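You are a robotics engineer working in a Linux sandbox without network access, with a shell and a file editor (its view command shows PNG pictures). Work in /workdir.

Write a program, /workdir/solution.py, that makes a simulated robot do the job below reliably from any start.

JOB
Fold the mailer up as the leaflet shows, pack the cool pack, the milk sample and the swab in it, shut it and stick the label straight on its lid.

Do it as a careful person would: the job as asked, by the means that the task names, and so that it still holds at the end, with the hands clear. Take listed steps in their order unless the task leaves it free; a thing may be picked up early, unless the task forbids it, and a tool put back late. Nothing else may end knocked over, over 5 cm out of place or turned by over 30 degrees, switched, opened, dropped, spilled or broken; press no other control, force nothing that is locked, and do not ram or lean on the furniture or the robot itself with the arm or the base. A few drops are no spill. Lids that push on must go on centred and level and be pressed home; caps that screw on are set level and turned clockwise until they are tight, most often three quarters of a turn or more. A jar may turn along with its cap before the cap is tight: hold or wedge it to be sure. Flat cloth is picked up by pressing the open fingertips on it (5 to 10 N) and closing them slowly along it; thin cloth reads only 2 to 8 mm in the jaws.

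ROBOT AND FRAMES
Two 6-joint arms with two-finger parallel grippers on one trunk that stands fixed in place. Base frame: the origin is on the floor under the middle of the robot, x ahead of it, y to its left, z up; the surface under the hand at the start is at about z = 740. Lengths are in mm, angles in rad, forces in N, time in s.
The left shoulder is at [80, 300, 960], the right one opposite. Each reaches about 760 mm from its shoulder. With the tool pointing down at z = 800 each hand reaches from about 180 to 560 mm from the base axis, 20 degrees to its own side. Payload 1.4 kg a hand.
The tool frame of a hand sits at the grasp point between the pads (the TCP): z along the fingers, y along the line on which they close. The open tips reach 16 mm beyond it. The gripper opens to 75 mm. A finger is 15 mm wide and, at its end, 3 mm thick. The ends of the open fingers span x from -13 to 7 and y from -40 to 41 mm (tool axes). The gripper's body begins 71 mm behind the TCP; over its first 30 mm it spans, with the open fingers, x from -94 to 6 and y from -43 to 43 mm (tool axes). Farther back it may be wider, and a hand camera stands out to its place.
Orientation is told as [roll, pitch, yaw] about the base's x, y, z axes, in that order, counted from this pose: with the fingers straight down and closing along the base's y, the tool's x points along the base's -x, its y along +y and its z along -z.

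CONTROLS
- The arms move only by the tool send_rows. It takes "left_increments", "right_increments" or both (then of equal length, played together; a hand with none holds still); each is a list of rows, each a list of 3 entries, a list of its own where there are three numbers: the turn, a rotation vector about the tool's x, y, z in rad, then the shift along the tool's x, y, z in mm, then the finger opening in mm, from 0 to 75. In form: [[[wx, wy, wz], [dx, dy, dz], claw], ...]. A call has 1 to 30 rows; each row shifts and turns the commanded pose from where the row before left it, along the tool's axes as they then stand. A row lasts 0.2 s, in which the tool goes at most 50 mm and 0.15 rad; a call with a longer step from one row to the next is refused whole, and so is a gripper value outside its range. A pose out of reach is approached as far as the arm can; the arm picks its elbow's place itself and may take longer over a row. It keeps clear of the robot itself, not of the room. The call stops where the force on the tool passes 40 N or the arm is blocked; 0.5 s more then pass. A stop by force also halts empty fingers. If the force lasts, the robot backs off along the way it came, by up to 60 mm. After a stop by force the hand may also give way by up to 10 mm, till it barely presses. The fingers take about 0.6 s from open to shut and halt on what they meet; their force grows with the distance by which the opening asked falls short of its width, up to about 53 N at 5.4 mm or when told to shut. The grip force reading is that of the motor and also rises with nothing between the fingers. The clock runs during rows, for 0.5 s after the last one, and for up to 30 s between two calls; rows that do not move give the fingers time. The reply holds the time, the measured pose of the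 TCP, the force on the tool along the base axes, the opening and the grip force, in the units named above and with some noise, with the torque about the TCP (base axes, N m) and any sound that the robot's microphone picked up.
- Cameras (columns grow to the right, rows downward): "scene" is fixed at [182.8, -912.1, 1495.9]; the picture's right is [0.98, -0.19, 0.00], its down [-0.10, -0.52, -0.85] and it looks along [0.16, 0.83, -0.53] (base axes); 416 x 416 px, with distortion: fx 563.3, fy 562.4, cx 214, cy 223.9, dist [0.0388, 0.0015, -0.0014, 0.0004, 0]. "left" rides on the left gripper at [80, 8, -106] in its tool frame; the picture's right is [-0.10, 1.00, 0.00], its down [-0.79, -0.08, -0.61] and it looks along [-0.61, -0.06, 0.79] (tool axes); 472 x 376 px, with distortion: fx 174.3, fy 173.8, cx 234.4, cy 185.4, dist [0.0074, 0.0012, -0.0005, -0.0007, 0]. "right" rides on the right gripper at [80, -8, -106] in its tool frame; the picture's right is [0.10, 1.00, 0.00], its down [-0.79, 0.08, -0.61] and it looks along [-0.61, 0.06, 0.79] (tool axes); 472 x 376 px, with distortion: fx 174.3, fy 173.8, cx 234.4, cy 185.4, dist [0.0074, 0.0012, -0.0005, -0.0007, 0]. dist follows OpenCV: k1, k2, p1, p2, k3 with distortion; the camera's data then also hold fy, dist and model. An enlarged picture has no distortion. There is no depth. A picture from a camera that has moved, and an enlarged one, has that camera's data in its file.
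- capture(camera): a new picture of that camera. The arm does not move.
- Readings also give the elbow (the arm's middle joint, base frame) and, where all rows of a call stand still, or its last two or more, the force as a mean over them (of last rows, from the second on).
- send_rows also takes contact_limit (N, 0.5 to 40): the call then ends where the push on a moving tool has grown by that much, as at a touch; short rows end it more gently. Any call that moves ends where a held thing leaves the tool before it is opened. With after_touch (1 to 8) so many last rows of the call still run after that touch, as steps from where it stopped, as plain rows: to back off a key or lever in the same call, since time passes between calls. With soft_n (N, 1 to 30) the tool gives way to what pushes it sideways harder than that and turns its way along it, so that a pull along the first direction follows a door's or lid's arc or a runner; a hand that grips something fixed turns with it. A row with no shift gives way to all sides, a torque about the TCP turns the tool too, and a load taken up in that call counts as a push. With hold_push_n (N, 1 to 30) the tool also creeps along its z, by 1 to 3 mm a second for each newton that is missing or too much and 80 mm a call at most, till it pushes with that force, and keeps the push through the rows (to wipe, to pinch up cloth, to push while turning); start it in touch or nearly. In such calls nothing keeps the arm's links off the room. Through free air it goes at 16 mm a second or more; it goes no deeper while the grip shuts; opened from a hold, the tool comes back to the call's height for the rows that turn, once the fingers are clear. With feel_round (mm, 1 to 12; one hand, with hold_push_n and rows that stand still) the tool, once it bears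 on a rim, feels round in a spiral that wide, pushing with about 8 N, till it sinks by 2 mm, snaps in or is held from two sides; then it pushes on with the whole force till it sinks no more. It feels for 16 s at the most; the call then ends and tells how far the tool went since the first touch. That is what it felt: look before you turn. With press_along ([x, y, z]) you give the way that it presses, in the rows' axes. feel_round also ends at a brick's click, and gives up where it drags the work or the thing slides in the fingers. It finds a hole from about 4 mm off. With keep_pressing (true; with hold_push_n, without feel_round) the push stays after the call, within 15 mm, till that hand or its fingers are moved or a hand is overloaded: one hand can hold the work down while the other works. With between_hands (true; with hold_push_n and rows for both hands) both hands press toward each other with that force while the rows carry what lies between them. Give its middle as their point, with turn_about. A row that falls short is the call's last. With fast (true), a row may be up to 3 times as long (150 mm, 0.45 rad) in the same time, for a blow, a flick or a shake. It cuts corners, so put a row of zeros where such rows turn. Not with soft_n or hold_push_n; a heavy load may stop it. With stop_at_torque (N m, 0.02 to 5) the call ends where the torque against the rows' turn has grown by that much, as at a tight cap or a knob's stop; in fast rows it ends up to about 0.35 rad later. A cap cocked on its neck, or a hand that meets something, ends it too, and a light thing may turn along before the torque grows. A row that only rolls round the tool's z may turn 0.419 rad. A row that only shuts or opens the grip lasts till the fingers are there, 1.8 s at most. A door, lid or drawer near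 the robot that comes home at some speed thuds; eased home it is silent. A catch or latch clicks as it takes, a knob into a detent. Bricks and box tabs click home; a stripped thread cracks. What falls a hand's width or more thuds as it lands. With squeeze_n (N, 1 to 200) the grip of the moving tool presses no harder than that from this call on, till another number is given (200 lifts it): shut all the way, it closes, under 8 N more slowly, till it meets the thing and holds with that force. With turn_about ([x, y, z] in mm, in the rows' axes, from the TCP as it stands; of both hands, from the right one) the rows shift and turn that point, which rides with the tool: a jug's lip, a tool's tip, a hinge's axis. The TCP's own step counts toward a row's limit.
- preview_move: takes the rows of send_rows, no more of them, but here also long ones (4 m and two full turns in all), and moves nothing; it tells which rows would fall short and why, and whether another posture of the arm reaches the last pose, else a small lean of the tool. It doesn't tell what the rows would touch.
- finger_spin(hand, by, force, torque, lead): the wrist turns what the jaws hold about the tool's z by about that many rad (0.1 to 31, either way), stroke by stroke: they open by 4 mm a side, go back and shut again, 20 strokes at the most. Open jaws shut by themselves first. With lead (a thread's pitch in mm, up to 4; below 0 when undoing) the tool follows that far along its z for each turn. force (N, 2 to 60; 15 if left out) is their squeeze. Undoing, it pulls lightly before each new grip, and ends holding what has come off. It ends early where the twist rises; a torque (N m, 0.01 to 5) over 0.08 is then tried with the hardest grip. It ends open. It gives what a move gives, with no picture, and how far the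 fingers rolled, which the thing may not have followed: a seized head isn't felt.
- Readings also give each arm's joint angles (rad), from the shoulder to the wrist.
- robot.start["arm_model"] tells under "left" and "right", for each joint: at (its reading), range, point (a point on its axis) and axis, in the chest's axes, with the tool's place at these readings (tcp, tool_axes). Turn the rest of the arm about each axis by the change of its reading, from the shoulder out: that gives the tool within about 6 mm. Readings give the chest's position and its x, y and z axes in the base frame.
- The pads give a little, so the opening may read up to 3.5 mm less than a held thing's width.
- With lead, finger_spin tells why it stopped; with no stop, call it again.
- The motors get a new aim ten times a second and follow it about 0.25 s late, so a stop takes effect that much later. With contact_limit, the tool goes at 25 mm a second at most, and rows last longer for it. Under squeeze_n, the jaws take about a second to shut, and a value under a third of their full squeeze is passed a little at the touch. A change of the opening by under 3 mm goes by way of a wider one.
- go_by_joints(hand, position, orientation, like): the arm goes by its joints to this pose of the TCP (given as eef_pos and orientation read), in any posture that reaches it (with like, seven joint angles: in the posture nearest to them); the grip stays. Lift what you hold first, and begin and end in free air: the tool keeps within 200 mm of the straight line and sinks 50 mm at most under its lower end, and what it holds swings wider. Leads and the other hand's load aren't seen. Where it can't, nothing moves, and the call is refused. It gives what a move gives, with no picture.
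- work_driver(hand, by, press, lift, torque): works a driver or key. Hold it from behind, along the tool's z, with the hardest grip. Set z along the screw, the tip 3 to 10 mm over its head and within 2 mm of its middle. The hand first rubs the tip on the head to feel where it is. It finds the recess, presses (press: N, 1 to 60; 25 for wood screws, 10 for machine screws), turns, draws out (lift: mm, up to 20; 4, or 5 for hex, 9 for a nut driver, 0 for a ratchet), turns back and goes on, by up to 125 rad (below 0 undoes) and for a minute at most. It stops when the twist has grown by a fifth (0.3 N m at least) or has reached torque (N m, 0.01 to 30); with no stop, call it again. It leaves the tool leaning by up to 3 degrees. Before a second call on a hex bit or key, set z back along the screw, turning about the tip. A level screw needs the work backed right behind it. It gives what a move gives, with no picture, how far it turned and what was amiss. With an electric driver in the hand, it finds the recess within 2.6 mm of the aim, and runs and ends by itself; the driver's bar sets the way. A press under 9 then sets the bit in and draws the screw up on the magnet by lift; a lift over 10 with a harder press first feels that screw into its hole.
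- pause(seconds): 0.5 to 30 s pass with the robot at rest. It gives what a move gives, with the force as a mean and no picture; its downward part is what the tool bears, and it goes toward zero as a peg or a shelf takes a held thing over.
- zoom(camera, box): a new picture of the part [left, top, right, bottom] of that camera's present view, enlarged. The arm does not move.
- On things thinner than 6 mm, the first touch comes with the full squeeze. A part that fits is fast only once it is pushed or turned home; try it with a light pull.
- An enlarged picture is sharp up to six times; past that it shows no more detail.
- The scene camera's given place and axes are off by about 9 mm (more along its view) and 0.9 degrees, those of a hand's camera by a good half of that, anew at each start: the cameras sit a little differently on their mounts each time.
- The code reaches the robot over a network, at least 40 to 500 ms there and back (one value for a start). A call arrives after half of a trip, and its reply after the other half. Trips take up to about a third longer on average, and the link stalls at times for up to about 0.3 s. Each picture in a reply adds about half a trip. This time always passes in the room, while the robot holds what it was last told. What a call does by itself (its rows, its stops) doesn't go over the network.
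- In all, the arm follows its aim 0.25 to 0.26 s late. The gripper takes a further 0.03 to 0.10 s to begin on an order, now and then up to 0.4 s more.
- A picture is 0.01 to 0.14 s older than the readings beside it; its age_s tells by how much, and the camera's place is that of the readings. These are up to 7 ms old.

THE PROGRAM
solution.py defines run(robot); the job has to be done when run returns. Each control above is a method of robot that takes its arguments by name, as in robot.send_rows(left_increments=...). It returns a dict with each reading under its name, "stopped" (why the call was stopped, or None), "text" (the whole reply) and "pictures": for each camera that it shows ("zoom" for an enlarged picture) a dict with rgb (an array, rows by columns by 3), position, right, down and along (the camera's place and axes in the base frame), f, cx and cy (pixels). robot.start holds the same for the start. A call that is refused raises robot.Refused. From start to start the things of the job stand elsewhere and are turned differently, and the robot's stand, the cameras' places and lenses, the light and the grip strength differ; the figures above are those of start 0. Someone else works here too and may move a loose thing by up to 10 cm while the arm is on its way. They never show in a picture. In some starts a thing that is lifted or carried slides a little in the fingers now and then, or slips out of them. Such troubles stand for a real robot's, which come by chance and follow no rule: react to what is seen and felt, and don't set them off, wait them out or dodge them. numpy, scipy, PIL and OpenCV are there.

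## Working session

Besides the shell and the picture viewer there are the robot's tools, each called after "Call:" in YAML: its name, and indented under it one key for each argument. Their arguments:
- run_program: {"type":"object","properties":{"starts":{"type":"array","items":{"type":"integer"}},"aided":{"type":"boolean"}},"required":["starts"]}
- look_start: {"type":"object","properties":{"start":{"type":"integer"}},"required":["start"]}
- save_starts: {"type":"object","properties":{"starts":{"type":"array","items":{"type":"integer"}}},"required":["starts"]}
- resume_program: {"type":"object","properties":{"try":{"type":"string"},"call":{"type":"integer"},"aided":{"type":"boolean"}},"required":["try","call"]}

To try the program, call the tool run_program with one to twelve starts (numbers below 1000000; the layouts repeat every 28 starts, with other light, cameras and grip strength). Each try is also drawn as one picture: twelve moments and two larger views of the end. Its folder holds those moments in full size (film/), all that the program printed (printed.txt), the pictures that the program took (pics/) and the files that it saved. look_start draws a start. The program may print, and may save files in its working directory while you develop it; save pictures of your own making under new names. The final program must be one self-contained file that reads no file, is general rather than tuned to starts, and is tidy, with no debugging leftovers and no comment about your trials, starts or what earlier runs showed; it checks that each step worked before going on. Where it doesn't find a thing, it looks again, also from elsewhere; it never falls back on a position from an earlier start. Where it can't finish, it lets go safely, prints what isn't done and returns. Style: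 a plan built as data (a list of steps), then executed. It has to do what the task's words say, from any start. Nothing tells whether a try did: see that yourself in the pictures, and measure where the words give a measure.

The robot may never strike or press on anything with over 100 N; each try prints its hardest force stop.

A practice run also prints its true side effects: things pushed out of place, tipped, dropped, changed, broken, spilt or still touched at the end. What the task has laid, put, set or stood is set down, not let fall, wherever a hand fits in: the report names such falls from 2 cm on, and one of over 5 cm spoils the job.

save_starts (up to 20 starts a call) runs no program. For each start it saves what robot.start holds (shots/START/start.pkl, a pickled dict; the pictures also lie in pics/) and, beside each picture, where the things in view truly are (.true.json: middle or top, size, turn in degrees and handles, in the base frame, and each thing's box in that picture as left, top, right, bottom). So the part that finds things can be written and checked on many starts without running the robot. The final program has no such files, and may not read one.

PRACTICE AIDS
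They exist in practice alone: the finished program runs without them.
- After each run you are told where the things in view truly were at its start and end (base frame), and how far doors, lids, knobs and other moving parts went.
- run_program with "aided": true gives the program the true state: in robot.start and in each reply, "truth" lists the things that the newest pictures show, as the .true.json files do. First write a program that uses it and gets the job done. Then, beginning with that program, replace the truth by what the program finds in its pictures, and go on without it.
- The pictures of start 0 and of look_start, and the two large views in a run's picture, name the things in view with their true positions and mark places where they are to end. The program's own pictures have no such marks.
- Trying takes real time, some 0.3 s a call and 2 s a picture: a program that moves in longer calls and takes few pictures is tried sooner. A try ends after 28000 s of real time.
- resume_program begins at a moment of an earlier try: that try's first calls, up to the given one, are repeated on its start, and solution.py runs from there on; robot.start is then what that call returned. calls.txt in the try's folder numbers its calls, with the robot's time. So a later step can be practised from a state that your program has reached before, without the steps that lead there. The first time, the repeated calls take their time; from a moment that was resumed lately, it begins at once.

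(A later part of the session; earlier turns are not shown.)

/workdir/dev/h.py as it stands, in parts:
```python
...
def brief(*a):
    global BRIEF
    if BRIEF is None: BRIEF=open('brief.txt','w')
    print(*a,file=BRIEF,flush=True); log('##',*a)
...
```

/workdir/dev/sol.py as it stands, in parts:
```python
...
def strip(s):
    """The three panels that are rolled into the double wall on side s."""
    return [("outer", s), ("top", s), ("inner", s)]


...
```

Call:
run_program:
  starts: [1,4,5,13,0,7,19,3,25,9]
  aided: true

```text
start 1: the program ran to its end; ended at 433 s after 290 calls; force stops 0; side effects: none; picture: runs/059_start1/film.png
truly, at the start (base frame, mm): mailer middle [327.0, -90.0, 741.0], turned -94.0 degrees; cool pack middle [417.0, 232.0, 750.0], turned -113.0 degrees; mailer inside top [331.0, -90.0, 743.0], turned -94.0 degrees; milk sample middle [509.0, 301.0, 757.0], turned -104.0 degrees; swab middle [538.0, 145.0, 748.0], turned 26.0 degrees; label middle [498.0, -356.0, 815.0], turned -96.0 degrees; mailer front wall middle [238.0, -83.0, 741.0], turned to 0.0 degrees (shut 90.0, open 0.0); mailer right front ear middle [230.0, -196.0, 741.0], turned to -0.0 degrees (shut 90.0, open 0.0); mailer left front ear middle [248.0, 30.0, 741.0], turned to -0.0 degrees (shut 90.0, open 0.0); mailer right outer wall middle [318.0, -211.0, 741.0], turned to -0.0 degrees (shut 90.0, open 0.0); mailer left outer wall middle [336.0, 31.0, 741.0], turned to -0.0 degrees (shut 90.0, open 0.0); mailer back wall middle [416.0, -97.0, 741.0], turned to -0.0 degrees (shut 90.0, open 0.0); mailer right wall top middle [315.0, -245.0, 741.0], turned to 0.0 degrees (shut 90.0, open 0.0); mailer left wall top middle [339.0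, 65.0, 741.0], turned to 0.0 degrees (shut 90.0, open 0.0); mailer right back ear middle [406.0, -210.0, 741.0], turned to 0.0 degrees (shut 90.0, open 0.0); mailer left back ear middle [423.0, 17.0, 741.0], turned to 0.0 degrees (shut 90.0, open 0.0)
truly, at the end (base frame, mm): mailer middle [342.0, 15.0, 741.0], turned -59.0 degrees; cool pack middle [363.0, 322.0, 750.0], turned -179.0 degrees; mailer inside top [345.0, 17.0, 743.0], turned -59.0 degrees; milk sample middle [509.0, 301.0, 757.0], turned -104.0 degrees; swab middle [396.0, 401.0, 748.0], turned 1.0 degrees; label middle [498.0, -356.0, 815.0], turned -96.0 degrees; mailer left back ear middle [360.0, 157.0, 742.0], turned to 0.2 degrees (shut 90.0, open 0.0); mailer left lid wing middle [443.0, 193.0, 742.0], turned to 0.0 degrees (shut 90.0, open 0.0); mailer left inner wall middle [245.0, 177.0, 742.0], turned to -0.0 degrees (shut 90.0, open 0.0); mailer right front ear middle [324.0, -128.0, 742.0], turned to 0.1 degrees (shut 90.0, open 0.0); label feeder middle [536.0, -359.0, 777.0], turned -96.0 degrees; mailer left wall top middle [262.0, 148.0, 742.0], turned to 0.1 degrees (shut 90.0, open 0.0); mailer right inner wall middle [438.0, -148.0, 742.0], turned to 0.0 degrees (shut 90.0, open 0.0); mailer left outer wall middle [280.0, 119.0, 742.0], turned to 0.2 degrees (shut 90.0, open 0.0); mailer right wall top middle [421.0, -119.0, 742.0], turned to 0.1 degrees (shut 90.0, open 0.0); mailer right outer wall middle [404.0, -90.0, 742.0], turned to 0.1 degrees (shut 90.0, open 0.0)
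truly, parts that move: mailer front wall turns from 90 (shut) to 0 (open) degrees: 0 at the start, 0 to 11.6 on the way, 0 at the end; mailer right front ear turns from 90 (shut) to 0 (open) degrees: -0 at the start, -0 to 0.1 on the way, 0.1 at the end; mailer left front ear turns from 90 (shut) to 0 (open) degrees: -0 at the start, -0 to 0.1 on the way, 0 at the end; mailer right outer wall turns from 90 (shut) to 0 (open) degrees: -0 at the start, -0 to 0.1 on the way, 0.1 at the end; mailer left outer wall turns from 90 (shut) to 0 (open) degrees: -0 at the start, -0 to 0.2 on the way, 0.2 at the end; mailer back wall turns from 90 (shut) to 0 (open) degrees: -0 at the start, -0 to -0 on the way, 0 at the end; mailer right wall top turns from 90 (shut) to 0 (open) degrees: 0 at the start, 0 to 0.1 on the way, 0.1 at the end; mailer left wall top turns from 90 (shut) to 0 (open) degrees: 0 at the start, 0 to 0.1 on the way, 0.1 at the end

start 4: the program ran to its end; ended at 429 s after 286 calls; force stops 0; side effects: none; picture: runs/059_start4/film.png
truly, at the start (base frame, mm): mailer middle [255.0, 9.0, 741.0], turned -81.0 degrees; cool pack middle [357.0, 257.0, 750.0], turned 172.0 degrees; mailer inside top [259.0, 10.0, 743.0], turned -81.0 degrees; milk sample middle [493.0, 211.0, 757.0], turned -135.0 degrees; swab middle [452.0, 363.0, 748.0], turned 145.0 degrees; label middle [485.0, -282.0, 815.0], turned -130.0 degrees; mailer right outer wall middle [273.0, -111.0, 741.0], turned to -0.0 degrees (shut 90.0, open 0.0); mailer right wall top middle [278.0, -144.0, 741.0], turned to 0.0 degrees (shut 90.0, open 0.0); mailer right back ear middle [359.0, -90.0, 741.0], turned to 0.0 degrees (shut 90.0, open 0.0); mailer back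 wall middle [343.0, 23.0, 741.0], turned to -0.0 degrees (shut 90.0, open 0.0); mailer right front ear middle [185.0, -116.0, 741.0], turned to -0.0 degrees (shut 90.0, open 0.0); mailer front wall middle [167.0, -4.0, 741.0], turned to 0.0 degrees (shut 90.0, open 0.0); mailer right inner wall middle [283.0, -177.0, 741.0], turned to 0.0 degrees (shut 90.0, open 0.0); mailer right lid wing middle [447.0, -65.0, 741.0], turned to 0.0 degrees (shut 90.0, open 0.0); mailer lid middle [430.0, 36.0, 741.0], turned to -0.0 degrees (shut 90.0, open 0.0); mailer left outer wall middle [237.0, 129.0, 741.0], turned to -0.0 degrees (shut 90.0, open 0.0)
truly, at the end (base frame, mm): mailer middle [255.0, 10.0, 742.0], turned -81.0 degrees; cool pack middle [305.0, 341.0, 750.0], turned 180.0 degrees; mailer inside top [259.0, 10.0, 743.0], turned -81.0 degrees; milk sample middle [567.0, 380.0, 757.0], turned -111.0 degrees; swab middle [452.0, 363.0, 748.0], turned 145.0 degrees; label middle [485.0, -282.0, 815.0], turned -130.0 degrees; label feeder middle [514.0, -306.0, 777.0], turned -130.0 degrees; mailer right inner wall middle [283.0, -177.0, 742.0], turned to -0.0 degrees (shut 90.0, open 0.0); mailer left inner wall middle [226.0, 196.0, 742.0], turned to -0.0 degrees (shut 90.0, open 0.0); mailer left back ear middle [325.0, 135.0, 742.0], turned to 0.0 degrees (shut 90.0, open 0.0); mailer right wall top middle [278.0, -144.0, 741.0], turned to 0.0 degrees (shut 90.0, open 0.0); mailer left wall top middle [231.0, 163.0, 742.0], turned to 0.0 degrees (shut 90.0, open 0.0); mailer left lid wing middle [416.0, 137.0, 742.0], turned to 0.0 degrees (shut 90.0, open 0.0); black plug middle [407.0, -496.0, 746.0], turned -90.0 degrees; mailer left outer wall middle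 [236.0, 130.0, 741.0], turned to -0.0 degrees (shut 90.0, open 0.0); mailer right outer wall middle [273.0, -111.0, 741.0], turned to -0.0 degrees (shut 90.0, open 0.0)
truly, parts that move: mailer right outer wall turns from 90 (shut) to 0 (open) degrees: -0 at the start, -0 to -0 on the way, -0 at the end; mailer right wall top turns from 90 (shut) to 0 (open) degrees: 0 at the start, 0 to 0 on the way, 0 at the end; mailer right back ear turns from 90 (shut) to 0 (open) degrees: 0 at the start, 0 to 0 on the way, 0 at the end; mailer back wall turns from 90 (shut) to 0 (open) degrees: -0 at the start, -0 to -0 on the way, 0 at the end; mailer right front ear turns from 90 (shut) to 0 (open) degrees: -0 at the start, -0 to -0 on the way, 0 at the end; mailer front wall turns from 90 (shut) to 0 (open) degrees: 0 at the start, 0 to 0 on the way, 0 at the end; mailer right inner wall turns from 90 (shut) to 0 (open) degrees: 0 at the start, 0 to 0 on the way, -0 at the end; mailer right lid wing turns from 90 (shut) to 0 (open) degrees: 0 at the start, 0 to 0 on the way, 0 at the end

start 5: the program ran to its end; ended at 417 s after 328 calls; force stops 0; side effects: none; picture: runs/059_start5/film.png
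truly, at the start (base frame, mm): mailer middle [282.0, -75.0, 741.0], turned -105.0 degrees; cool pack middle [324.0, 280.0, 750.0], turned 146.0 degrees; mailer inside top [285.0, -76.0, 743.0], turned -105.0 degrees; milk sample middle [455.0, 128.0, 757.0], turned -32.0 degrees; swab middle [527.0, 182.0, 748.0], turned 89.0 degrees; label middle [415.0, -405.0, 815.0], turned -115.0 degrees; mailer front wall middle [195.0, -52.0, 741.0], turned to 0.0 degrees (shut 90.0, open 0.0); mailer right outer wall middle [251.0, -192.0, 741.0], turned to -0.0 degrees (shut 90.0, open 0.0); mailer back wall middle [368.0, -97.0, 741.0], turned to -0.0 degrees (shut 90.0, open 0.0); mailer right front ear middle [167.0, -162.0, 741.0], turned to -0.0 degrees (shut 90.0, open 0.0); mailer right wall top middle [242.0, -225.0, 741.0], turned to 0.0 degrees (shut 90.0, open 0.0); mailer left outer wall middle [312.0, 43.0, 741.0], turned to -0.0 degrees (shut 90.0, open 0.0); mailer left front ear middle [225.0, 58.0, 741.0], turned to -0.0 degrees (shut 90.0, open 0.0); mailer right back ear middle [338.0, -207.0, 741.0], turned to 0.0 degrees (shut 90.0, open 0.0); mailer left back ear middle [396.0, 13.0, 741.0], turned to 0.0 degrees (shut 90.0, open 0.0); mailer right inner wall middle [234.0, -257.0, 741.0], turned to 0.0 degrees (shut 90.0, open 0.0)
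truly, at the end (base frame, mm): mailer middle [374.0, 126.0, 741.0], turned -77.0 degrees; cool pack middle [489.0, 389.0, 750.0], turned 179.0 degrees; mailer inside top [378.0, 127.0, 743.0], turned -77.0 degrees; milk sample middle [272.0, 393.0, 757.0], turned -5.0 degrees; swab middle [562.0, 297.0, 748.0], turned 135.0 degrees; label middle [415.0, -405.0, 815.0], turned -115.0 degrees; mailer left wall top middle [339.0, 278.0, 742.0], turned to 0.1 degrees (shut 90.0, open 0.0); mailer left inner wall middle [332.0, 310.0, 742.0], turned to 0.0 degrees (shut 90.0, open 0.0); mailer left outer wall middle [347.0, 245.0, 742.0], turned to 0.2 degrees (shut 90.0, open 0.0); mailer left back ear middle [434.0, 257.0, 742.0], turned to 0.0 degrees (shut 90.0, open 0.0); mailer left front ear middle [262.0, 217.0, 742.0], turned to 0.0 degrees (shut 90.0, open 0.0); label feeder middle [450.0, -421.0, 777.0], turned -115.0 degrees; mailer left lid wing middle [525.0, 265.0, 742.0], turned to 0.1 degrees (shut 90.0, open 0.0); mailer back wall middle [461.0, 146.0, 742.0], turned to 0.0 degrees (shut 90.0, open 0.0); mailer front wall middle [287.0, 106.0, 742.0], turned to 0.0 degrees (shut 90.0, open 0.0); mailer lid middle [547.0, 166.0, 742.0], turned to -0.0 degrees (shut 90.0, open 0.0)
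truly, parts that move: mailer front wall turns from 90 (shut) to 0 (open) degrees: 0 at the start, 0 to 9.7 on the way, 0 at the end; mailer right outer wall turns from 90 (shut) to 0 (open) degrees: -0 at the start, -0 to 0.1 on the way, 0 at the end; mailer back wall turns from 90 (shut) to 0 (open) degrees: -0 at the start, -0 to -0 on the way, 0 at the end; mailer right front ear turns from 90 (shut) to 0 (open) degrees: -0 at the start, -0 to 0.1 on the way, 0.1 at the end; mailer right wall top turns from 90 (shut) to 0 (open) degrees: 0 at the start, 0 to 0.1 on the way, 0.1 at the end; mailer left outer wall turns from 90 (shut) to 0 (open) degrees: -0 at the start, -0 to 0.2 on the way, 0.2 at the end; mailer left front ear turns from 90 (shut) to 0 (open) degrees: -0 at the start, -0 to -0 on the way, 0 at the end; mailer right back ear turns from 90 (shut) to 0 (open) degrees: 0 at the start, 0 to 0.2 on the way, 0.2 at the end

start 13: the program ran to its end; ended at 506 s after 375 calls; force stops 0; side effects: none; picture: runs/059_start13/film.png
truly, at the start (base frame, mm): mailer middle [344.0, -38.0, 741.0], turned -128.0 degrees; cool pack middle [333.0, 299.0, 750.0], turned -135.0 degrees; mailer inside top [348.0, -41.0, 743.0], turned -128.0 degrees; milk sample middle [222.0, 245.0, 757.0], turned 148.0 degrees; swab middle [497.0, 265.0, 748.0], turned -24.0 degrees; label middle [375.0, -403.0, 815.0], turned -84.0 degrees; mailer left front ear middle [344.0, 106.0, 741.0], turned to -0.0 degrees (shut 90.0, open 0.0); mailer left inner wall middle [460.0, 111.0, 741.0], turned to 0.0 degrees (shut 90.0, open 0.0); mailer left wall top middle [440.0, 85.0, 741.0], turned to 0.0 degrees (shut 90.0, open 0.0); mailer left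 outer wall middle [419.0, 58.0, 741.0], turned to -0.0 degrees (shut 90.0, open 0.0); mailer right outer wall middle [270.0, -134.0, 741.0], turned to -0.0 degrees (shut 90.0, open 0.0); mailer right front ear middle [205.0, -74.0, 741.0], turned to -0.0 degrees (shut 90.0, open 0.0); mailer right wall top middle [249.0, -161.0, 741.0], turned to 0.0 degrees (shut 90.0, open 0.0); mailer right inner wall middle [229.0, -187.0, 741.0], turned to 0.0 degrees (shut 90.0, open 0.0); mailer front wall middle [274.0, 16.0, 741.0], turned to 0.0 degrees (shut 90.0, open 0.0); mailer right back ear middle [345.0, -182.0, 741.0], turned to 0.0 degrees (shut 90.0, open 0.0)
truly, at the end (base frame, mm): mailer middle [336.0, 15.0, 742.0], turned -60.0 degrees; cool pack middle [340.0, 319.0, 750.0], turned -180.0 degrees; mailer inside top [340.0, 17.0, 743.0], turned -60.0 degrees; milk sample middle [462.0, 359.0, 757.0], turned 148.0 degrees; swab middle [340.0, 397.0, 748.0], turned 0.0 degrees; label middle [375.0, -403.0, 815.0], turned -84.0 degrees; label feeder middle [413.0, -399.0, 777.0], turned -84.0 degrees; mailer left back ear middle [356.0, 157.0, 742.0], turned to 0.0 degrees (shut 90.0, open 0.0); mailer left inner wall middle [242.0, 178.0, 742.0], turned to -0.0 degrees (shut 90.0, open 0.0); mailer left lid wing middle [440.0, 193.0, 742.0], turned to 0.1 degrees (shut 90.0, open 0.0); mailer left wall top middle [259.0, 149.0, 742.0], turned to 0.0 degrees (shut 90.0, open 0.0); mailer right front ear middle [317.0, -128.0, 742.0], turned to 0.1 degrees (shut 90.0, open 0.0); mailer right inner wall middle [431.0, -148.0, 742.0], turned to -0.0 degrees (shut 90.0, open 0.0); mailer left outer wall middle [276.0, 120.0, 742.0], turned to 0.4 degrees (shut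 90.0, open 0.0); mailer right wall top middle [414.0, -120.0, 742.0], turned to 0.0 degrees (shut 90.0, open 0.0); black plug middle [407.0, -496.0, 746.0], turned -90.0 degrees
truly, parts that move: mailer left front ear turns from 90 (shut) to 0 (open) degrees: -0 at the start, -0 to 0.1 on the way, 0 at the end; mailer left inner wall turns from 90 (shut) to 0 (open) degrees: 0 at the start, 0 to 0 on the way, -0 at the end; mailer left wall top turns from 90 (shut) to 0 (open) degrees: 0 at the start, 0 to 0.1 on the way, 0 at the end; mailer left outer wall turns from 90 (shut) to 0 (open) degrees: -0 at the start, -0 to 0.4 on the way, 0.4 at the end; mailer right outer wall turns from 90 (shut) to 0 (open) degrees: -0 at the start, -0 to 0.1 on the way, 0.1 at the end; mailer right front ear turns from 90 (shut) to 0 (open) degrees: -0 at the start, -0 to 0.1 on the way, 0.1 at the end; mailer right wall top turns from 90 (shut) to 0 (open) degrees: 0 at the start, 0 to 0.1 on the way, 0 at the end; mailer right inner wall turns from 90 (shut) to 0 (open) degrees: 0 at the start, 0 to 0 on the way, -0 at the end

start 0: the program ran to its end; ended at 411 s after 307 calls; force stops 0; side effects: none; picture: runs/059_start0/film.png
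truly, at the start (base frame, mm): mailer middle [293.0, 24.0, 741.0], turned -97.0 degrees; cool pack middle [495.0, 252.0, 750.0], turned -66.0 degrees; mailer inside top [297.0, 23.0, 743.0], turned -97.0 degrees; milk sample middle [391.0, 452.0, 757.0], turned 160.0 degrees; swab middle [279.0, 365.0, 748.0], turned -108.0 degrees; label middle [495.0, -201.0, 815.0], turned -89.0 degrees; mailer left inner wall middle [317.0, 211.0, 741.0], turned to 0.0 degrees (shut 90.0, open 0.0); mailer left wall top middle [313.0, 178.0, 741.0], turned to 0.0 degrees (shut 90.0, open 0.0); mailer right outer wall middle [278.0, -97.0, 741.0], turned to -0.0 degrees (shut 90.0, open 0.0); mailer front wall middle [205.0, 35.0, 741.0], turned to -0.0 degrees (shut 90.0, open 0.0); mailer right front ear middle [192.0, -78.0, 741.0], turned to -0.0 degrees (shut 90.0, open 0.0); mailer back wall middle [382.0, 13.0, 741.0], turned to -0.0 degrees (shut 90.0, open 0.0); mailer right wall top middle [274.0, -131.0, 741.0], turned to 0.0 degrees (shut 90.0, open 0.0); mailer left outer wall middle [309.0, 144.0, 741.0], turned to -0.0 degrees (shut 90.0, open 0.0); mailer right back ear middle [367.0, -100.0, 741.0], turned to 0.0 degrees (shut 90.0, open 0.0); mailer left front ear middle [220.0, 147.0, 741.0], turned to -0.0 degrees (shut 90.0, open 0.0)
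truly, at the end (base frame, mm): mailer middle [361.0, 13.0, 742.0], turned -88.0 degrees; cool pack middle [495.0, 252.0, 750.0], turned -66.0 degrees; mailer inside top [365.0, 13.0, 743.0], turned -88.0 degrees; milk sample middle [391.0, 452.0, 757.0], turned 160.0 degrees; swab middle [279.0, 365.0, 748.0], turned -108.0 degrees; label middle [495.0, -201.0, 815.0], turned -89.0 degrees; mailer left inner wall middle [356.0, 201.0, 743.0], turned to -0.0 degrees (shut 90.0, open 0.0); mailer left wall top middle [357.0, 168.0, 742.0], turned to -0.0 degrees (shut 90.0, open 0.0); mailer right inner wall middle [367.0, -176.0, 742.0], turned to -0.0 degrees (shut 90.0, open 0.0); mailer right wall top middle [366.0, -142.0, 742.0], turned to -0.0 degrees (shut 90.0, open 0.0); mailer left outer wall middle [358.0, 134.0, 742.0], turned to 0.7 degrees (shut 90.0, open 0.0); black lead middle [338.0, -480.0, 743.0]; black plug middle [457.0, -446.0, 746.0], turned -90.0 degrees; mailer left front ear middle [270.0, 124.0, 742.0], turned to 0.0 degrees (shut 90.0, open 0.0); label feeder middle [533.0, -200.0, 777.0], turned -89.0 degrees; mailer right outer wall middle [365.0, -109.0, 742.0], turned to 0.2 degrees (shut 90.0, open 0.0)
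truly, parts that move: mailer left inner wall turns from 90 (shut) to 0 (open) degrees: 0 at the start, 0 to 0.1 on the way, -0 at the end; mailer left wall top turns from 90 (shut) to 0 (open) degrees: 0 at the start, 0 to 0.1 on the way, -0 at the end; mailer right outer wall turns from 90 (shut) to 0 (open) degrees: -0 at the start, -0 to 0.2 on the way, 0.2 at the end; mailer front wall turns from 90 (shut) to 0 (open) degrees: -0 at the start, -0 to 11.9 on the way, 0 at the end; mailer right front ear turns from 90 (shut) to 0 (open) degrees: -0 at the start, -0 to 0.1 on the way, 0.1 at the end; mailer back wall turns from 90 (shut) to 0 (open) degrees: -0 at the start, -0 to 0.1 on the way, -0 at the end; mailer right wall top turns from 90 (shut) to 0 (open) degrees: 0 at the start, 0 to 0.1 on the way, -0 at the end; mailer left outer wall turns from 90 (shut) to 0 (open) degrees: -0 at the start, -0 to 0.9 on the way, 0.7 at the end

start 7: the program ran to its end; ended at 420 s after 241 calls; force stops 0; side effects: none; picture: runs/059_start7/film.png
truly, at the start (base frame, mm): mailer middle [392.0, -43.0, 741.0], turned -83.0 degrees; cool pack middle [525.0, 230.0, 750.0], turned 53.0 degrees; mailer inside top [396.0, -42.0, 743.0], turned -83.0 degrees; milk sample middle [261.0, 276.0, 757.0], turned -55.0 degrees; swab middle [453.0, 373.0, 748.0], turned -63.0 degrees; label middle [358.0, -398.0, 815.0], turned -78.0 degrees; mailer left inner wall middle [369.0, 145.0, 741.0], turned to 0.0 degrees (shut 90.0, open 0.0); mailer left wall top middle [373.0, 112.0, 741.0], turned to 0.0 degrees (shut 90.0, open 0.0); mailer front wall middle [303.0, -53.0, 741.0], turned to 0.0 degrees (shut 90.0, open 0.0); mailer left outer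 wall middle [377.0, 78.0, 741.0], turned to -0.0 degrees (shut 90.0, open 0.0); mailer right front ear middle [318.0, -166.0, 741.0], turned to -0.0 degrees (shut 90.0, open 0.0); mailer left front ear middle [291.0, 60.0, 741.0], turned to -0.0 degrees (shut 90.0, open 0.0); mailer left back ear middle [466.0, 81.0, 741.0], turned to 0.0 degrees (shut 90.0, open 0.0); mailer right outer wall middle [406.0, -163.0, 741.0], turned to -0.0 degrees (shut 90.0, open 0.0); mailer right wall top middle [411.0, -197.0, 741.0], turned to 0.0 degrees (shut 90.0, open 0.0); mailer right inner wall middle [415.0, -230.0, 741.0], turned to 0.0 degrees (shut 90.0, open 0.0)
truly, at the end (base frame, mm): mailer middle [393.0, -43.0, 741.0], turned -82.0 degrees; cool pack middle [525.0, 230.0, 750.0], turned 53.0 degrees; mailer inside top [397.0, -42.0, 743.0], turned -82.0 degrees; milk sample middle [261.0, 276.0, 757.0], turned -55.0 degrees; swab middle [453.0, 373.0, 748.0], turned -63.0 degrees; label middle [358.0, -398.0, 815.0], turned -78.0 degrees; label feeder middle [395.0, -390.0, 777.0], turned -78.0 degrees; mailer right inner wall middle [419.0, -229.0, 742.0], turned to -0.0 degrees (shut 90.0, open 0.0); mailer right wall top middle [415.0, -196.0, 742.0], turned to -0.0 degrees (shut 90.0, open 0.0); mailer right front ear middle [322.0, -167.0, 742.0], turned to 0.0 degrees (shut 90.0, open 0.0); mailer left inner wall middle [367.0, 144.0, 742.0], turned to -0.0 degrees (shut 90.0, open 0.0); mailer right outer wall middle [410.0, -163.0, 742.0], turned to 0.0 degrees (shut 90.0, open 0.0); mailer left wall top middle [372.0, 111.0, 742.0], turned to -0.0 degrees (shut 90.0, open 0.0); mailer left outer wall middle [377.0, 78.0, 742.0], turned to 0.5 degrees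 (shut 90.0, open 0.0); black plug middle [457.0, -496.0, 746.0], turned -90.0 degrees; black lead middle [338.0, -530.0, 743.0]
truly, parts that move: mailer left inner wall turns from 90 (shut) to 0 (open) degrees: 0 at the start, 0 to 0 on the way, -0 at the end; mailer left wall top turns from 90 (shut) to 0 (open) degrees: 0 at the start, 0 to 0 on the way, -0 at the end; mailer front wall turns from 90 (shut) to 0 (open) degrees: 0 at the start, 0 to 12.1 on the way, 0.4 at the end; mailer left outer wall turns from 90 (shut) to 0 (open) degrees: -0 at the start, -0 to 0.6 on the way, 0.5 at the end; mailer right front ear turns from 90 (shut) to 0 (open) degrees: -0 at the start, -0 to -0 on the way, 0 at the end; mailer left front ear turns from 90 (shut) to 0 (open) degrees: -0 at the start, -0 to -0 on the way, 0 at the end; mailer left back ear turns from 90 (shut) to 0 (open) degrees: 0 at the start, 0 to 0 on the way, 0 at the end; mailer right outer wall turns from 90 (shut) to 0 (open) degrees: -0 at the start, -0 to 0.1 on the way, 0 at the end

start 19: the program ran to its end; ended at 467 s after 320 calls; force stops 0; side effects: none; picture: runs/059_start19/film.png
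truly, at the start (base frame, mm): mailer middle [331.0, -69.0, 741.0], turned -103.0 degrees; cool pack middle [279.0, 256.0, 750.0], turned 86.0 degrees; mailer inside top [335.0, -70.0, 743.0], turned -103.0 degrees; milk sample middle [407.0, 241.0, 757.0], turned -34.0 degrees; swab middle [545.0, 206.0, 748.0], turned 131.0 degrees; label middle [422.0, -390.0, 815.0], turned -106.0 degrees; mailer front wall middle [244.0, -49.0, 741.0], turned to 0.0 degrees (shut 90.0, open 0.0); mailer right outer wall middle [304.0, -188.0, 741.0], turned to -0.0 degrees (shut 90.0, open 0.0); mailer back wall middle [419.0, -89.0, 741.0], turned to -0.0 degrees (shut 90.0, open 0.0); mailer right front ear middle [220.0, -160.0, 741.0], turned to -0.0 degrees (shut 90.0, open 0.0); mailer right wall top middle [297.0, -221.0, 741.0], turned to 0.0 degrees (shut 90.0, open 0.0); mailer right back ear middle [392.0, -200.0, 741.0], turned to 0.0 degrees (shut 90.0, open 0.0); mailer left inner wall middle [373.0, 115.0, 741.0], turned to 0.0 degrees (shut 90.0, open 0.0); mailer left front ear middle [271.0, 61.0, 741.0], turned to -0.0 degrees (shut 90.0, open 0.0); mailer left outer wall middle [358.0, 49.0, 741.0], turned to -0.0 degrees (shut 90.0, open 0.0); mailer left wall top middle [366.0, 82.0, 741.0], turned to 0.0 degrees (shut 90.0, open 0.0)
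truly, at the end (base frame, mm): mailer middle [359.0, -2.0, 741.0], turned -90.0 degrees; cool pack middle [397.0, 336.0, 750.0], turned 0.0 degrees; mailer inside top [363.0, -2.0, 743.0], turned -90.0 degrees; milk sample middle [271.0, 318.0, 757.0], turned -34.0 degrees; swab middle [549.0, 238.0, 748.0], turned 180.0 degrees; label middle [422.0, -390.0, 815.0], turned -106.0 degrees; mailer left inner wall middle [360.0, 187.0, 743.0], turned to -0.1 degrees (shut 90.0, open 0.0); mailer right inner wall middle [358.0, -191.0, 742.0], turned to 0.0 degrees (shut 90.0, open 0.0); label feeder middle [458.0, -400.0, 777.0], turned -106.0 degrees; mailer left wall top middle [360.0, 153.0, 742.0], turned to -0.0 degrees (shut 90.0, open 0.0); mailer right wall top middle [359.0, -157.0, 742.0], turned to -0.0 degrees (shut 90.0, open 0.0); mailer left outer wall middle [360.0, 120.0, 742.0], turned to 0.8 degrees (shut 90.0, open 0.0); mailer right outer wall middle [359.0, -123.0, 742.0], turned to 0.2 degrees (shut 90.0, open 0.0); mailer left front ear middle [271.0, 112.0, 742.0], turned to 0.0 degrees (shut 90.0, open 0.0); mailer right front ear middle [271.0, -115.0, 742.0], turned to 0.1 degrees (shut 90.0, open 0.0); mailer left back ear middle [448.0, 111.0, 742.0], turned to 0.0 degrees (shut 90.0, open 0.0)
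truly, parts that move: mailer front wall turns from 90 (shut) to 0 (open) degrees: 0 at the start, 0 to 13 on the way, 0 at the end; mailer right outer wall turns from 90 (shut) to 0 (open) degrees: -0 at the start, -0 to 0.3 on the way, 0.2 at the end; mailer back wall turns from 90 (shut) to 0 (open) degrees: -0 at the start, -0 to 0.1 on the way, 0 at the end; mailer right front ear turns from 90 (shut) to 0 (open) degrees: -0 at the start, -0 to 0.1 on the way, 0.1 at the end; mailer right wall top turns from 90 (shut) to 0 (open) degrees: 0 at the start, 0 to 0.2 on the way, -0 at the end; mailer right back ear turns from 90 (shut) to 0 (open) degrees: 0 at the start, 0 to 0.3 on the way, 0.3 at the end; mailer left inner wall turns from 90 (shut) to 0 (open) degrees: 0 at the start, -0.1 to 0.1 on the way, -0.1 at the end; mailer left front ear turns from 90 (shut) to 0 (open) degrees: -0 at the start, -0 to -0 on the way, 0 at the end

start 3: the program ran to its end; ended at 274 s after 176 calls; force stops 0; side effects: none; picture: runs/059_start3/film.png
truly, at the start (base frame, mm): mailer middle [379.0, -66.0, 741.0], turned -82.0 degrees; cool pack middle [646.0, 135.0, 750.0], turned 62.0 degrees; mailer inside top [383.0, -65.0, 743.0], turned -82.0 degrees; milk sample middle [523.0, 244.0, 757.0], turned 78.0 degrees; swab middle [424.0, 240.0, 748.0], turned 92.0 degrees; label middle [467.0, -400.0, 815.0], turned -55.0 degrees; mailer right outer wall middle [395.0, -186.0, 741.0], turned to -0.0 degrees (shut 90.0, open 0.0); mailer right front ear middle [306.0, -190.0, 741.0], turned to -0.0 degrees (shut 90.0, open 0.0); mailer right wall top middle [399.0, -220.0, 741.0], turned to 0.0 degrees (shut 90.0, open 0.0); mailer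 right inner wall middle [404.0, -253.0, 741.0], turned to 0.0 degrees (shut 90.0, open 0.0); mailer front wall middle [291.0, -77.0, 741.0], turned to 0.0 degrees (shut 90.0, open 0.0); mailer right back ear middle [481.0, -167.0, 741.0], turned to 0.0 degrees (shut 90.0, open 0.0); mailer back wall middle [468.0, -54.0, 741.0], turned to -0.0 degrees (shut 90.0, open 0.0); mailer left inner wall middle [354.0, 121.0, 741.0], turned to 0.0 degrees (shut 90.0, open 0.0); mailer left wall top middle [359.0, 88.0, 741.0], turned to 0.0 degrees (shut 90.0, open 0.0); mailer left outer wall middle [363.0, 55.0, 741.0], turned to -0.0 degrees (shut 90.0, open 0.0)
truly, at the end (base frame, mm): mailer middle [379.0, -66.0, 741.0], turned -82.0 degrees; cool pack middle [646.0, 135.0, 750.0], turned 62.0 degrees; mailer inside top [383.0, -65.0, 743.0], turned -82.0 degrees; milk sample middle [523.0, 244.0, 757.0], turned 78.0 degrees; swab middle [424.0, 240.0, 748.0], turned 92.0 degrees; label middle [467.0, -400.0, 815.0], turned -55.0 degrees; mailer right inner wall middle [404.0, -253.0, 741.0], turned to 0.0 degrees (shut 90.0, open 0.0); mailer right wall top middle [399.0, -220.0, 741.0], turned to 0.0 degrees (shut 90.0, open 0.0); mailer right front ear middle [306.0, -190.0, 741.0], turned to -0.0 degrees (shut 90.0, open 0.0); mailer right outer wall middle [395.0, -186.0, 741.0], turned to -0.0 degrees (shut 90.0, open 0.0); label feeder middle [498.0, -378.0, 777.0], turned -55.0 degrees; mailer left inner wall middle [354.0, 121.0, 741.0], turned to 0.0 degrees (shut 90.0, open 0.0); mailer right back ear middle [481.0, -167.0, 741.0], turned to 0.0 degrees (shut 90.0, open 0.0); mailer left wall top middle [359.0, 88.0, 741.0], turned to 0.0 degrees (shut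 90.0, open 0.0); mailer front wall middle [291.0, -77.0, 741.0], turned to 0.0 degrees (shut 90.0, open 0.0); mailer left outer wall middle [363.0, 55.0, 741.0], turned to -0.0 degrees (shut 90.0, open 0.0)
truly, parts that move: mailer right outer wall turns from 90 (shut) to 0 (open) degrees: -0 at the start, -0 to -0 on the way, -0 at the end; mailer right front ear turns from 90 (shut) to 0 (open) degrees: -0 at the start, -0 to -0 on the way, -0 at the end; mailer right wall top turns from 90 (shut) to 0 (open) degrees: 0 at the start, 0 to 0 on the way, 0 at the end; mailer right inner wall turns from 90 (shut) to 0 (open) degrees: 0 at the start, 0 to 0 on the way, 0 at the end; mailer front wall turns from 90 (shut) to 0 (open) degrees: 0 at the start, 0 to 0 on the way, 0 at the end; mailer right back ear turns from 90 (shut) to 0 (open) degrees: 0 at the start, 0 to 0 on the way, 0 at the end; mailer back wall turns from 90 (shut) to 0 (open) degrees: -0 at the start, -0 to -0 on the way, -0 at the end; mailer left inner wall turns from 90 (shut) to 0 (open) degrees: 0 at the start, 0 to 0 on the way, 0 at the end

start 25: the program ran to its end; ended at 853 s after 529 calls; force stops 0; side effects: none; picture: runs/059_start25/film.png
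truly, at the start (base frame, mm): mailer middle [430.0, 83.0, 741.0], turned -113.0 degrees; cool pack middle [614.0, 325.0, 750.0], turned 0.0 degrees; mailer inside top [434.0, 81.0, 743.0], turned -113.0 degrees; milk sample middle [425.0, 420.0, 757.0], turned -167.0 degrees; swab middle [504.0, 513.0, 748.0], turned 65.0 degrees; label middle [509.0, -223.0, 815.0], turned -116.0 degrees; black lead middle [388.0, -430.0, 743.0]; mailer left front ear middle [393.0, 222.0, 741.0], turned to -0.0 degrees (shut 90.0, open 0.0); red lead middle [388.0, -540.0, 743.0]; black plug middle [507.0, -396.0, 746.0], turned -90.0 degrees; mailer left inner wall middle [503.0, 257.0, 741.0], turned to 0.0 degrees (shut 90.0, open 0.0); mailer left wall top middle [490.0, 226.0, 741.0], turned to 0.0 degrees (shut 90.0, open 0.0); mailer left outer wall middle [477.0, 195.0, 741.0], turned to -0.0 degrees (shut 90.0, open 0.0); black plug middle [507.0, -464.0, 746.0], turned -90.0 degrees; mailer front wall middle [348.0, 117.0, 741.0], turned to 0.0 degrees (shut 90.0, open 0.0); red plug middle [507.0, -506.0, 746.0], turned -90.0 degrees
truly, at the end (base frame, mm): mailer middle [362.0, 50.0, 741.0], turned -89.0 degrees; cool pack middle [541.0, 384.0, 750.0], turned 1.0 degrees; mailer inside top [366.0, 50.0, 743.0], turned -89.0 degrees; milk sample middle [425.0, 420.0, 757.0], turned -167.0 degrees; swab middle [504.0, 513.0, 748.0], turned 65.0 degrees; label middle [509.0, -223.0, 815.0], turned -116.0 degrees; mailer left inner wall middle [358.0, 238.0, 743.0], turned to 0.3 degrees (shut 90.0, open 0.0); mailer left wall top middle [359.0, 205.0, 742.0], turned to 0.2 degrees (shut 90.0, open 0.0); mailer left front ear middle [326.0, 138.0, 771.0], turned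 to 86.5 degrees (shut 90.0, open 0.0); mailer left outer wall middle [360.0, 171.0, 742.0], turned to 0.6 degrees (shut 90.0, open 0.0); black lead middle [388.0, -430.0, 743.0]; mailer right inner wall middle [365.0, -139.0, 742.0], turned to 0.0 degrees (shut 90.0, open 0.0); mailer left back ear middle [448.0, 139.0, 768.0], turned to 88.4 degrees (shut 90.0, open 0.0); label feeder middle [543.0, -239.0, 777.0], turned -116.0 degrees; mailer right wall top middle [365.0, -106.0, 742.0], turned to 0.1 degrees (shut 90.0, open 0.0); black plug middle [507.0, -396.0, 746.0], turned -90.0 degrees
truly, parts that move: mailer left front ear turns from 90 (shut) to 0 (open) degrees: -0 at the start, -38.9 to 147.4 on the way, 86.5 at the end; mailer left inner wall turns from 90 (shut) to 0 (open) degrees: 0 at the start, -0.9 to 3.8 on the way, 0.3 at the end; mailer left wall top turns from 90 (shut) to 0 (open) degrees: 0 at the start, -0.8 to 4.1 on the way, 0.2 at the end; mailer left outer wall turns from 90 (shut) to 0 (open) degrees: -0 at the start, -0 to 3.3 on the way, 0.6 at the end; mailer front wall turns from 90 (shut) to 0 (open) degrees: 0 at the start, 0 to 149.6 on the way, 88.2 at the end; mailer right inner wall turns from 90 (shut) to 0 (open) degrees: 0 at the start, 0 to 0 on the way, 0 at the end; mailer right front ear turns from 90 (shut) to 0 (open) degrees: -0 at the start, -38.9 to 154.1 on the way, 90.6 at the end; mailer back wall turns from 90 (shut) to 0 (open) degrees: -0 at the start, -0 to 0.1 on the way, 0 at the end

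start 9: the program ran to its end; ended at 389 s after 284 calls; force stops 0; side effects: none; picture: runs/059_start9/film.png
truly, at the start (base frame, mm): mailer middle [465.0, 16.0, 741.0], turned -123.0 degrees; cool pack middle [479.0, 372.0, 750.0], turned -139.0 degrees; mailer inside top [468.0, 14.0, 743.0], turned -123.0 degrees; milk sample middle [368.0, 216.0, 757.0], turned 20.0 degrees; swab middle [675.0, 188.0, 748.0], turned -82.0 degrees; label middle [496.0, -418.0, 815.0], turned -81.0 degrees; mailer right front ear middle [329.0, -32.0, 741.0], turned to -0.0 degrees (shut 90.0, open 0.0); mailer right wall top middle [381.0, -115.0, 741.0], turned to 0.0 degrees (shut 90.0, open 0.0); mailer right inner wall middle [363.0, -143.0, 741.0], turned to 0.0 degrees (shut 90.0, open 0.0); mailer right outer wall middle [399.0, -86.0, 741.0], turned to -0.0 degrees (shut 90.0, open 0.0); mailer left front ear middle [452.0, 159.0, 741.0], turned to -0.0 degrees (shut 90.0, open 0.0); mailer front wall middle [390.0, 64.0, 741.0], turned to 0.0 degrees (shut 90.0, open 0.0); mailer right back ear middle [477.0, -128.0, 741.0], turned to 0.0 degrees (shut 90.0, open 0.0); mailer left outer wall middle [531.0, 118.0, 741.0], turned to -0.0 degrees (shut 90.0, open 0.0); mailer left wall top middle [549.0, 146.0, 741.0], turned to 0.0 degrees (shut 90.0, open 0.0); mailer left inner wall middle [567.0, 174.0, 741.0], turned to 0.0 degrees (shut 90.0, open 0.0)
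truly, at the end (base frame, mm): mailer middle [456.0, 24.0, 741.0], turned -96.0 degrees; cool pack middle [479.0, 372.0, 750.0], turned -139.0 degrees; mailer inside top [460.0, 23.0, 743.0], turned -96.0 degrees; milk sample middle [358.0, 327.0, 757.0], turned 21.0 degrees; swab middle [547.0, 290.0, 748.0], turned 7.0 degrees; label middle [496.0, -418.0, 815.0], turned -81.0 degrees; mailer right inner wall middle [438.0, -164.0, 742.0], turned to 0.0 degrees (shut 90.0, open 0.0); mailer left front ear middle [379.0, 145.0, 742.0], turned to 0.0 degrees (shut 90.0, open 0.0); mailer left inner wall middle [474.0, 212.0, 742.0], turned to -0.0 degrees (shut 90.0, open 0.0); label feeder middle [534.0, -411.0, 777.0], turned -81.0 degrees; mailer right wall top middle [441.0, -131.0, 742.0], turned to 0.0 degrees (shut 90.0, open 0.0); mailer left wall top middle [471.0, 179.0, 742.0], turned to 0.0 degrees (shut 90.0, open 0.0); mailer left outer wall middle [467.0, 145.0, 742.0], turned to 0.4 degrees (shut 90.0, open 0.0); mailer right front ear middle [357.0, -81.0, 742.0], turned to 0.1 degrees (shut 90.0, open 0.0); mailer right outer wall middle [444.0, -97.0, 742.0], turned to 0.2 degrees (shut 90.0, open 0.0); mailer right back ear middle [533.0, -98.0, 742.0], turned to 0.1 degrees (shut 90.0, open 0.0)
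truly, parts that move: mailer right front ear turns from 90 (shut) to 0 (open) degrees: -0 at the start, -0 to 0.1 on the way, 0.1 at the end; mailer right wall top turns from 90 (shut) to 0 (open) degrees: 0 at the start, 0 to 0.1 on the way, 0 at the end; mailer right inner wall turns from 90 (shut) to 0 (open) degrees: 0 at the start, 0 to 0 on the way, 0 at the end; mailer right outer wall turns from 90 (shut) to 0 (open) degrees: -0 at the start, -0 to 0.2 on the way, 0.2 at the end; mailer left front ear turns from 90 (shut) to 0 (open) degrees: -0 at the start, -0 to -0 on the way, 0 at the end; mailer front wall turns from 90 (shut) to 0 (open) degrees: 0 at the start, 0 to 11.4 on the way, 0 at the end; mailer right back ear turns from 90 (shut) to 0 (open) degrees: 0 at the start, 0 to 0.1 on the way, 0.1 at the end; mailer left outer wall turns from 90 (shut) to 0 (open) degrees: -0 at the start, -0 to 0.5 on the way, 0.4 at the end
```

```bash
cd /workdir; cat > tmp/tr.py <<'E'
"""only what went wrong"""
import sys,glob,re,os,time
for d in sys.argv[1:]:
  for f in sorted(glob.glob(f'/workdir/runs/{d}*/brief.txt'),key=lambda f:int(f.split('start')[-1].split('/')[0])):
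    out=[]; step=''; slides=0; n=0
    for l in open(f):
        l=re.sub(r'\.0\b','',l.strip()); m=re.match(r'(\d+) [a-z].* @ (\d+)$',l)
        if m and not l.startswith('TROUBLE'): step=m[1]; n=m[2]; continue
        if 'slide to' in l: slides+=1
        if l.startswith('TROUBLE'):
            l=re.sub(r'sol\.\w+: |the |:\d+| < (move|go|both|play|perform|check\w*|travel)(?=:)|; the commanded.*one\)|a move ended early ','',l[8:]); l=l.replace('@ play','@').replace(' < ','<'); out.append(f'#{step} {l[:110]}')
        elif 'FIX' in l or 'UNSURE' in l or l.startswith('CRASH'): out.append(f'#{step} '+re.sub(' +',' ',l)[:200 if 'CRASH' in l else 90])
        elif l.startswith('END'): out.append(l if 'GAVE' not in ''.join(out) else l[:10])
        elif l.startswith('GAVE'): out.append('GAVE UP')
    o2=[]
    for o in out:
        if not o2 or re.sub(r'\d+','',o)!=re.sub(r'\d+','',o2[-1].rstrip('+')): o2.append(o)
        else: o2[-1]+='+'
    print('==',f.split('/')[-2],time.strftime('%H:%M',time.gmtime(os.path.getmtime(f))),f'last#{step}@{n} slides{slides}:',' ; '.join(o2))
E
python tmp/tr.py 059
```

```text
== 059_start0 16:39 last#2@174 slides1: #0 5 left camera has seen too little of blank @ calibrate_arms<calibrate_arms ; #2 212 front still lies on table @ check_raised<lift_front+++ ; GAVE UP ; END cpu36 
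== 059_start1 16:38 last#2@142 slides2: #2 217 front still lies on table @ check_raised<lift_front+++ ; GAVE UP ; END cpu35 
== 059_start3 16:35 last#2@142 slides0: #2 145 there is no way to grip cool pack @ grasp_for<approach<carry<carry<clear_away<make_ready+++ ; GAVE UP ; END cpu26 
== 059_start4 16:38 last#2@186 slides4: #2 238 left hand can't reach [227. 115. 742.] @ command<slide<slide<make_ready+++ ; GAVE UP ; END cpu43 
== 059_start5 16:39 last#2@164 slides3: #2 255 front still lies on table @ check_raised<lift_front+++ ; GAVE UP ; END cpu40 
== 059_start7 16:38 last#2@142 slides0: #2 162 front still lies on table @ check_raised<lift_front+++ ; GAVE UP ; END cpu28 
== 059_start9 16:38 last#2@143 slides1: #2 203 front still lies on table @ check_raised<lift_front+++ ; GAVE UP ; END cpu32 
== 059_start13 16:40 last#2@165 slides5: #2 299 front still lies on table @ check_raised<lift_front+++ ; GAVE UP ; END cpu45 
== 059_start19 16:39 last#2@157 slides1: #2 231 front still lies on table @ check_raised<lift_front+++ ; GAVE UP ; END cpu35 
== 059_start25 16:45 last#11@439 slides2: #2 196 front still lies on table @ check_raised<lift_front+ ; #3 260 look (0.6,0.1,-0) drift1 front=88 lfe=-19 rfe=-19 | err front+22 lfe-6 rfe-7 FIX ; #7 327 left back ear still lies on table @ check_raised<lift_back_ear ; #9 399 right back ear still lies on table @ check_raised<lift_back_ear ; #11 456 left inner still lies on table @ check_raised<lift_side+++ ; GAVE UP ; END cpu49 
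```

```bash
cd /workdir; awk '/## 2 lift/,/## 162/' runs/059_start7/log.txt | cut -c1-150 | head -14; echo; awk '/## 2 lift/,/## 3 fold/' runs/059_start25/log.txt | grep 'prise\|look' | cut -c1-130 | tail -12;  awk '/## 7 lift/,/## 8 fold/' runs/059_start25/log.txt | grep 'prise\|look' | cut -c1-130 | head -20
```

```text
## 2 lift the front wall off the table @ 142
145 press l[14 7 -1]e[-1 2 -1]d31 | 
148 prise r[-89 -57 3]e[-5 -1 -2]g72.3 | 
149 prise r[-48 -45 27]e[32 10 8]g71.9 l[11 7 -1]e[-4 2 -1]d34 | 
150 prise r[-93 -57 18]e[0 -1 -1]g71.9 l[14 6 -1]e[-1 1 -1]d31 | 
151 prise r[-83 -55 5]e[2 0 -0]g72.0 | 
152 prise r[-78 -55 17]e[1 1 -2]d35g72.6 l[11 7 -1]e[-4 2 -1]d34 | front=11
153 prise r[-47 -52 51]e[17 4 2]g72.1 l[12 7 -1]e[-3 2 -1]d32 | front=0
154 prise r[-93 -56 47]e[0 -0 -2]g72.1 l[14 6 -0]e[-1 1 -1]d32 | 
## 162 look (0.8,-0.2,0.3) drift1 front=0 | err 

## 202 look (0.6,-1.1,0.2) drift1 | err 
208 prise r[-83 -55 5]e[1 0 0]g72.6 | 
209 prise r[-79 -54 19]e[1 1 0]d28g72.9 l[12 5 0]e[-3 0 -0]d27 | front=14
210 prise r[-49 -50 53]e[15 5 4]g72.1 l[13 5 -0]e[-2 0 -1]d26 | front=3
211 prise r[-92 -55 50]e[1 -0 1]g72.1 l[14 5 -0]e[-1 0 -1]d28 | 
## 219 look (0.4,-0.0,0.3) drift1 front=3 | err 
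## 225 look (0.4,-0.0,0.3) drift0 | err 
231 prise r[-83 -54 6]e[2 1 1]g72.2 | 
232 prise r[-78 -54 19]e[1 1 0]d27g72.8 l[11 6 -0]e[-4 1 -1]d26 | front=15
233 prise r[-63 -54 49]e[1 1 -0]d13g72.8 l[12 6 -0]e[-3 1 -1]d26 | front=48
234 prise r[-94 -55 50]e[-1 1 1]g72.3 l[13 6 0]e[-2 1 -0]d28 | front=21
## 242 look (0.7,-0.5,0.4) drift0 front=21 | err 
316 prise l[82 127 3]e[-3 5 -1]g44.2 | 
317 prise l[83 116 15]e[-2 -1 -2]d23g44.1 r[77 -15 0]e[-3 -0 -0]d14 | lbe=11
318 prise l[85 94 43]e[0 -9 -1]g43.8 r[77 -16 1]e[-3 -1 0]d17 | lbe=7
319 prise l[83 131 45]e[-2 0 1]g43.8 r[78 -18 0]e[-2 -3 -0]d22 | 
## 327 look (0.7,0.5,0.1) drift1 lbe=7 | err front-5 
## 333 look (0.6,0.8,0.2) drift1 | err front-5 
339 prise l[84 127 3]e[-1 5 -1]g43.8 | 
340 prise l[85 112 17]e[-0 -5 -0]d19g44.4 r[76 -14 0]e[-4 1 -0]d14 | lbe=20
341 prise l[84 98 42]e[-1 -5 -2]g44.2 r[76 -15 0]e[-4 -0 -0]d17 | lbe=51
342 prise l[83 132 44]e[-2 1 -0]g43.6 r[76 -16 -0]e[-4 -1 -1]d23 | lbe=23
## 350 look (0.7,0.8,0.1) drift1 lbe=23 | err front-5 
```

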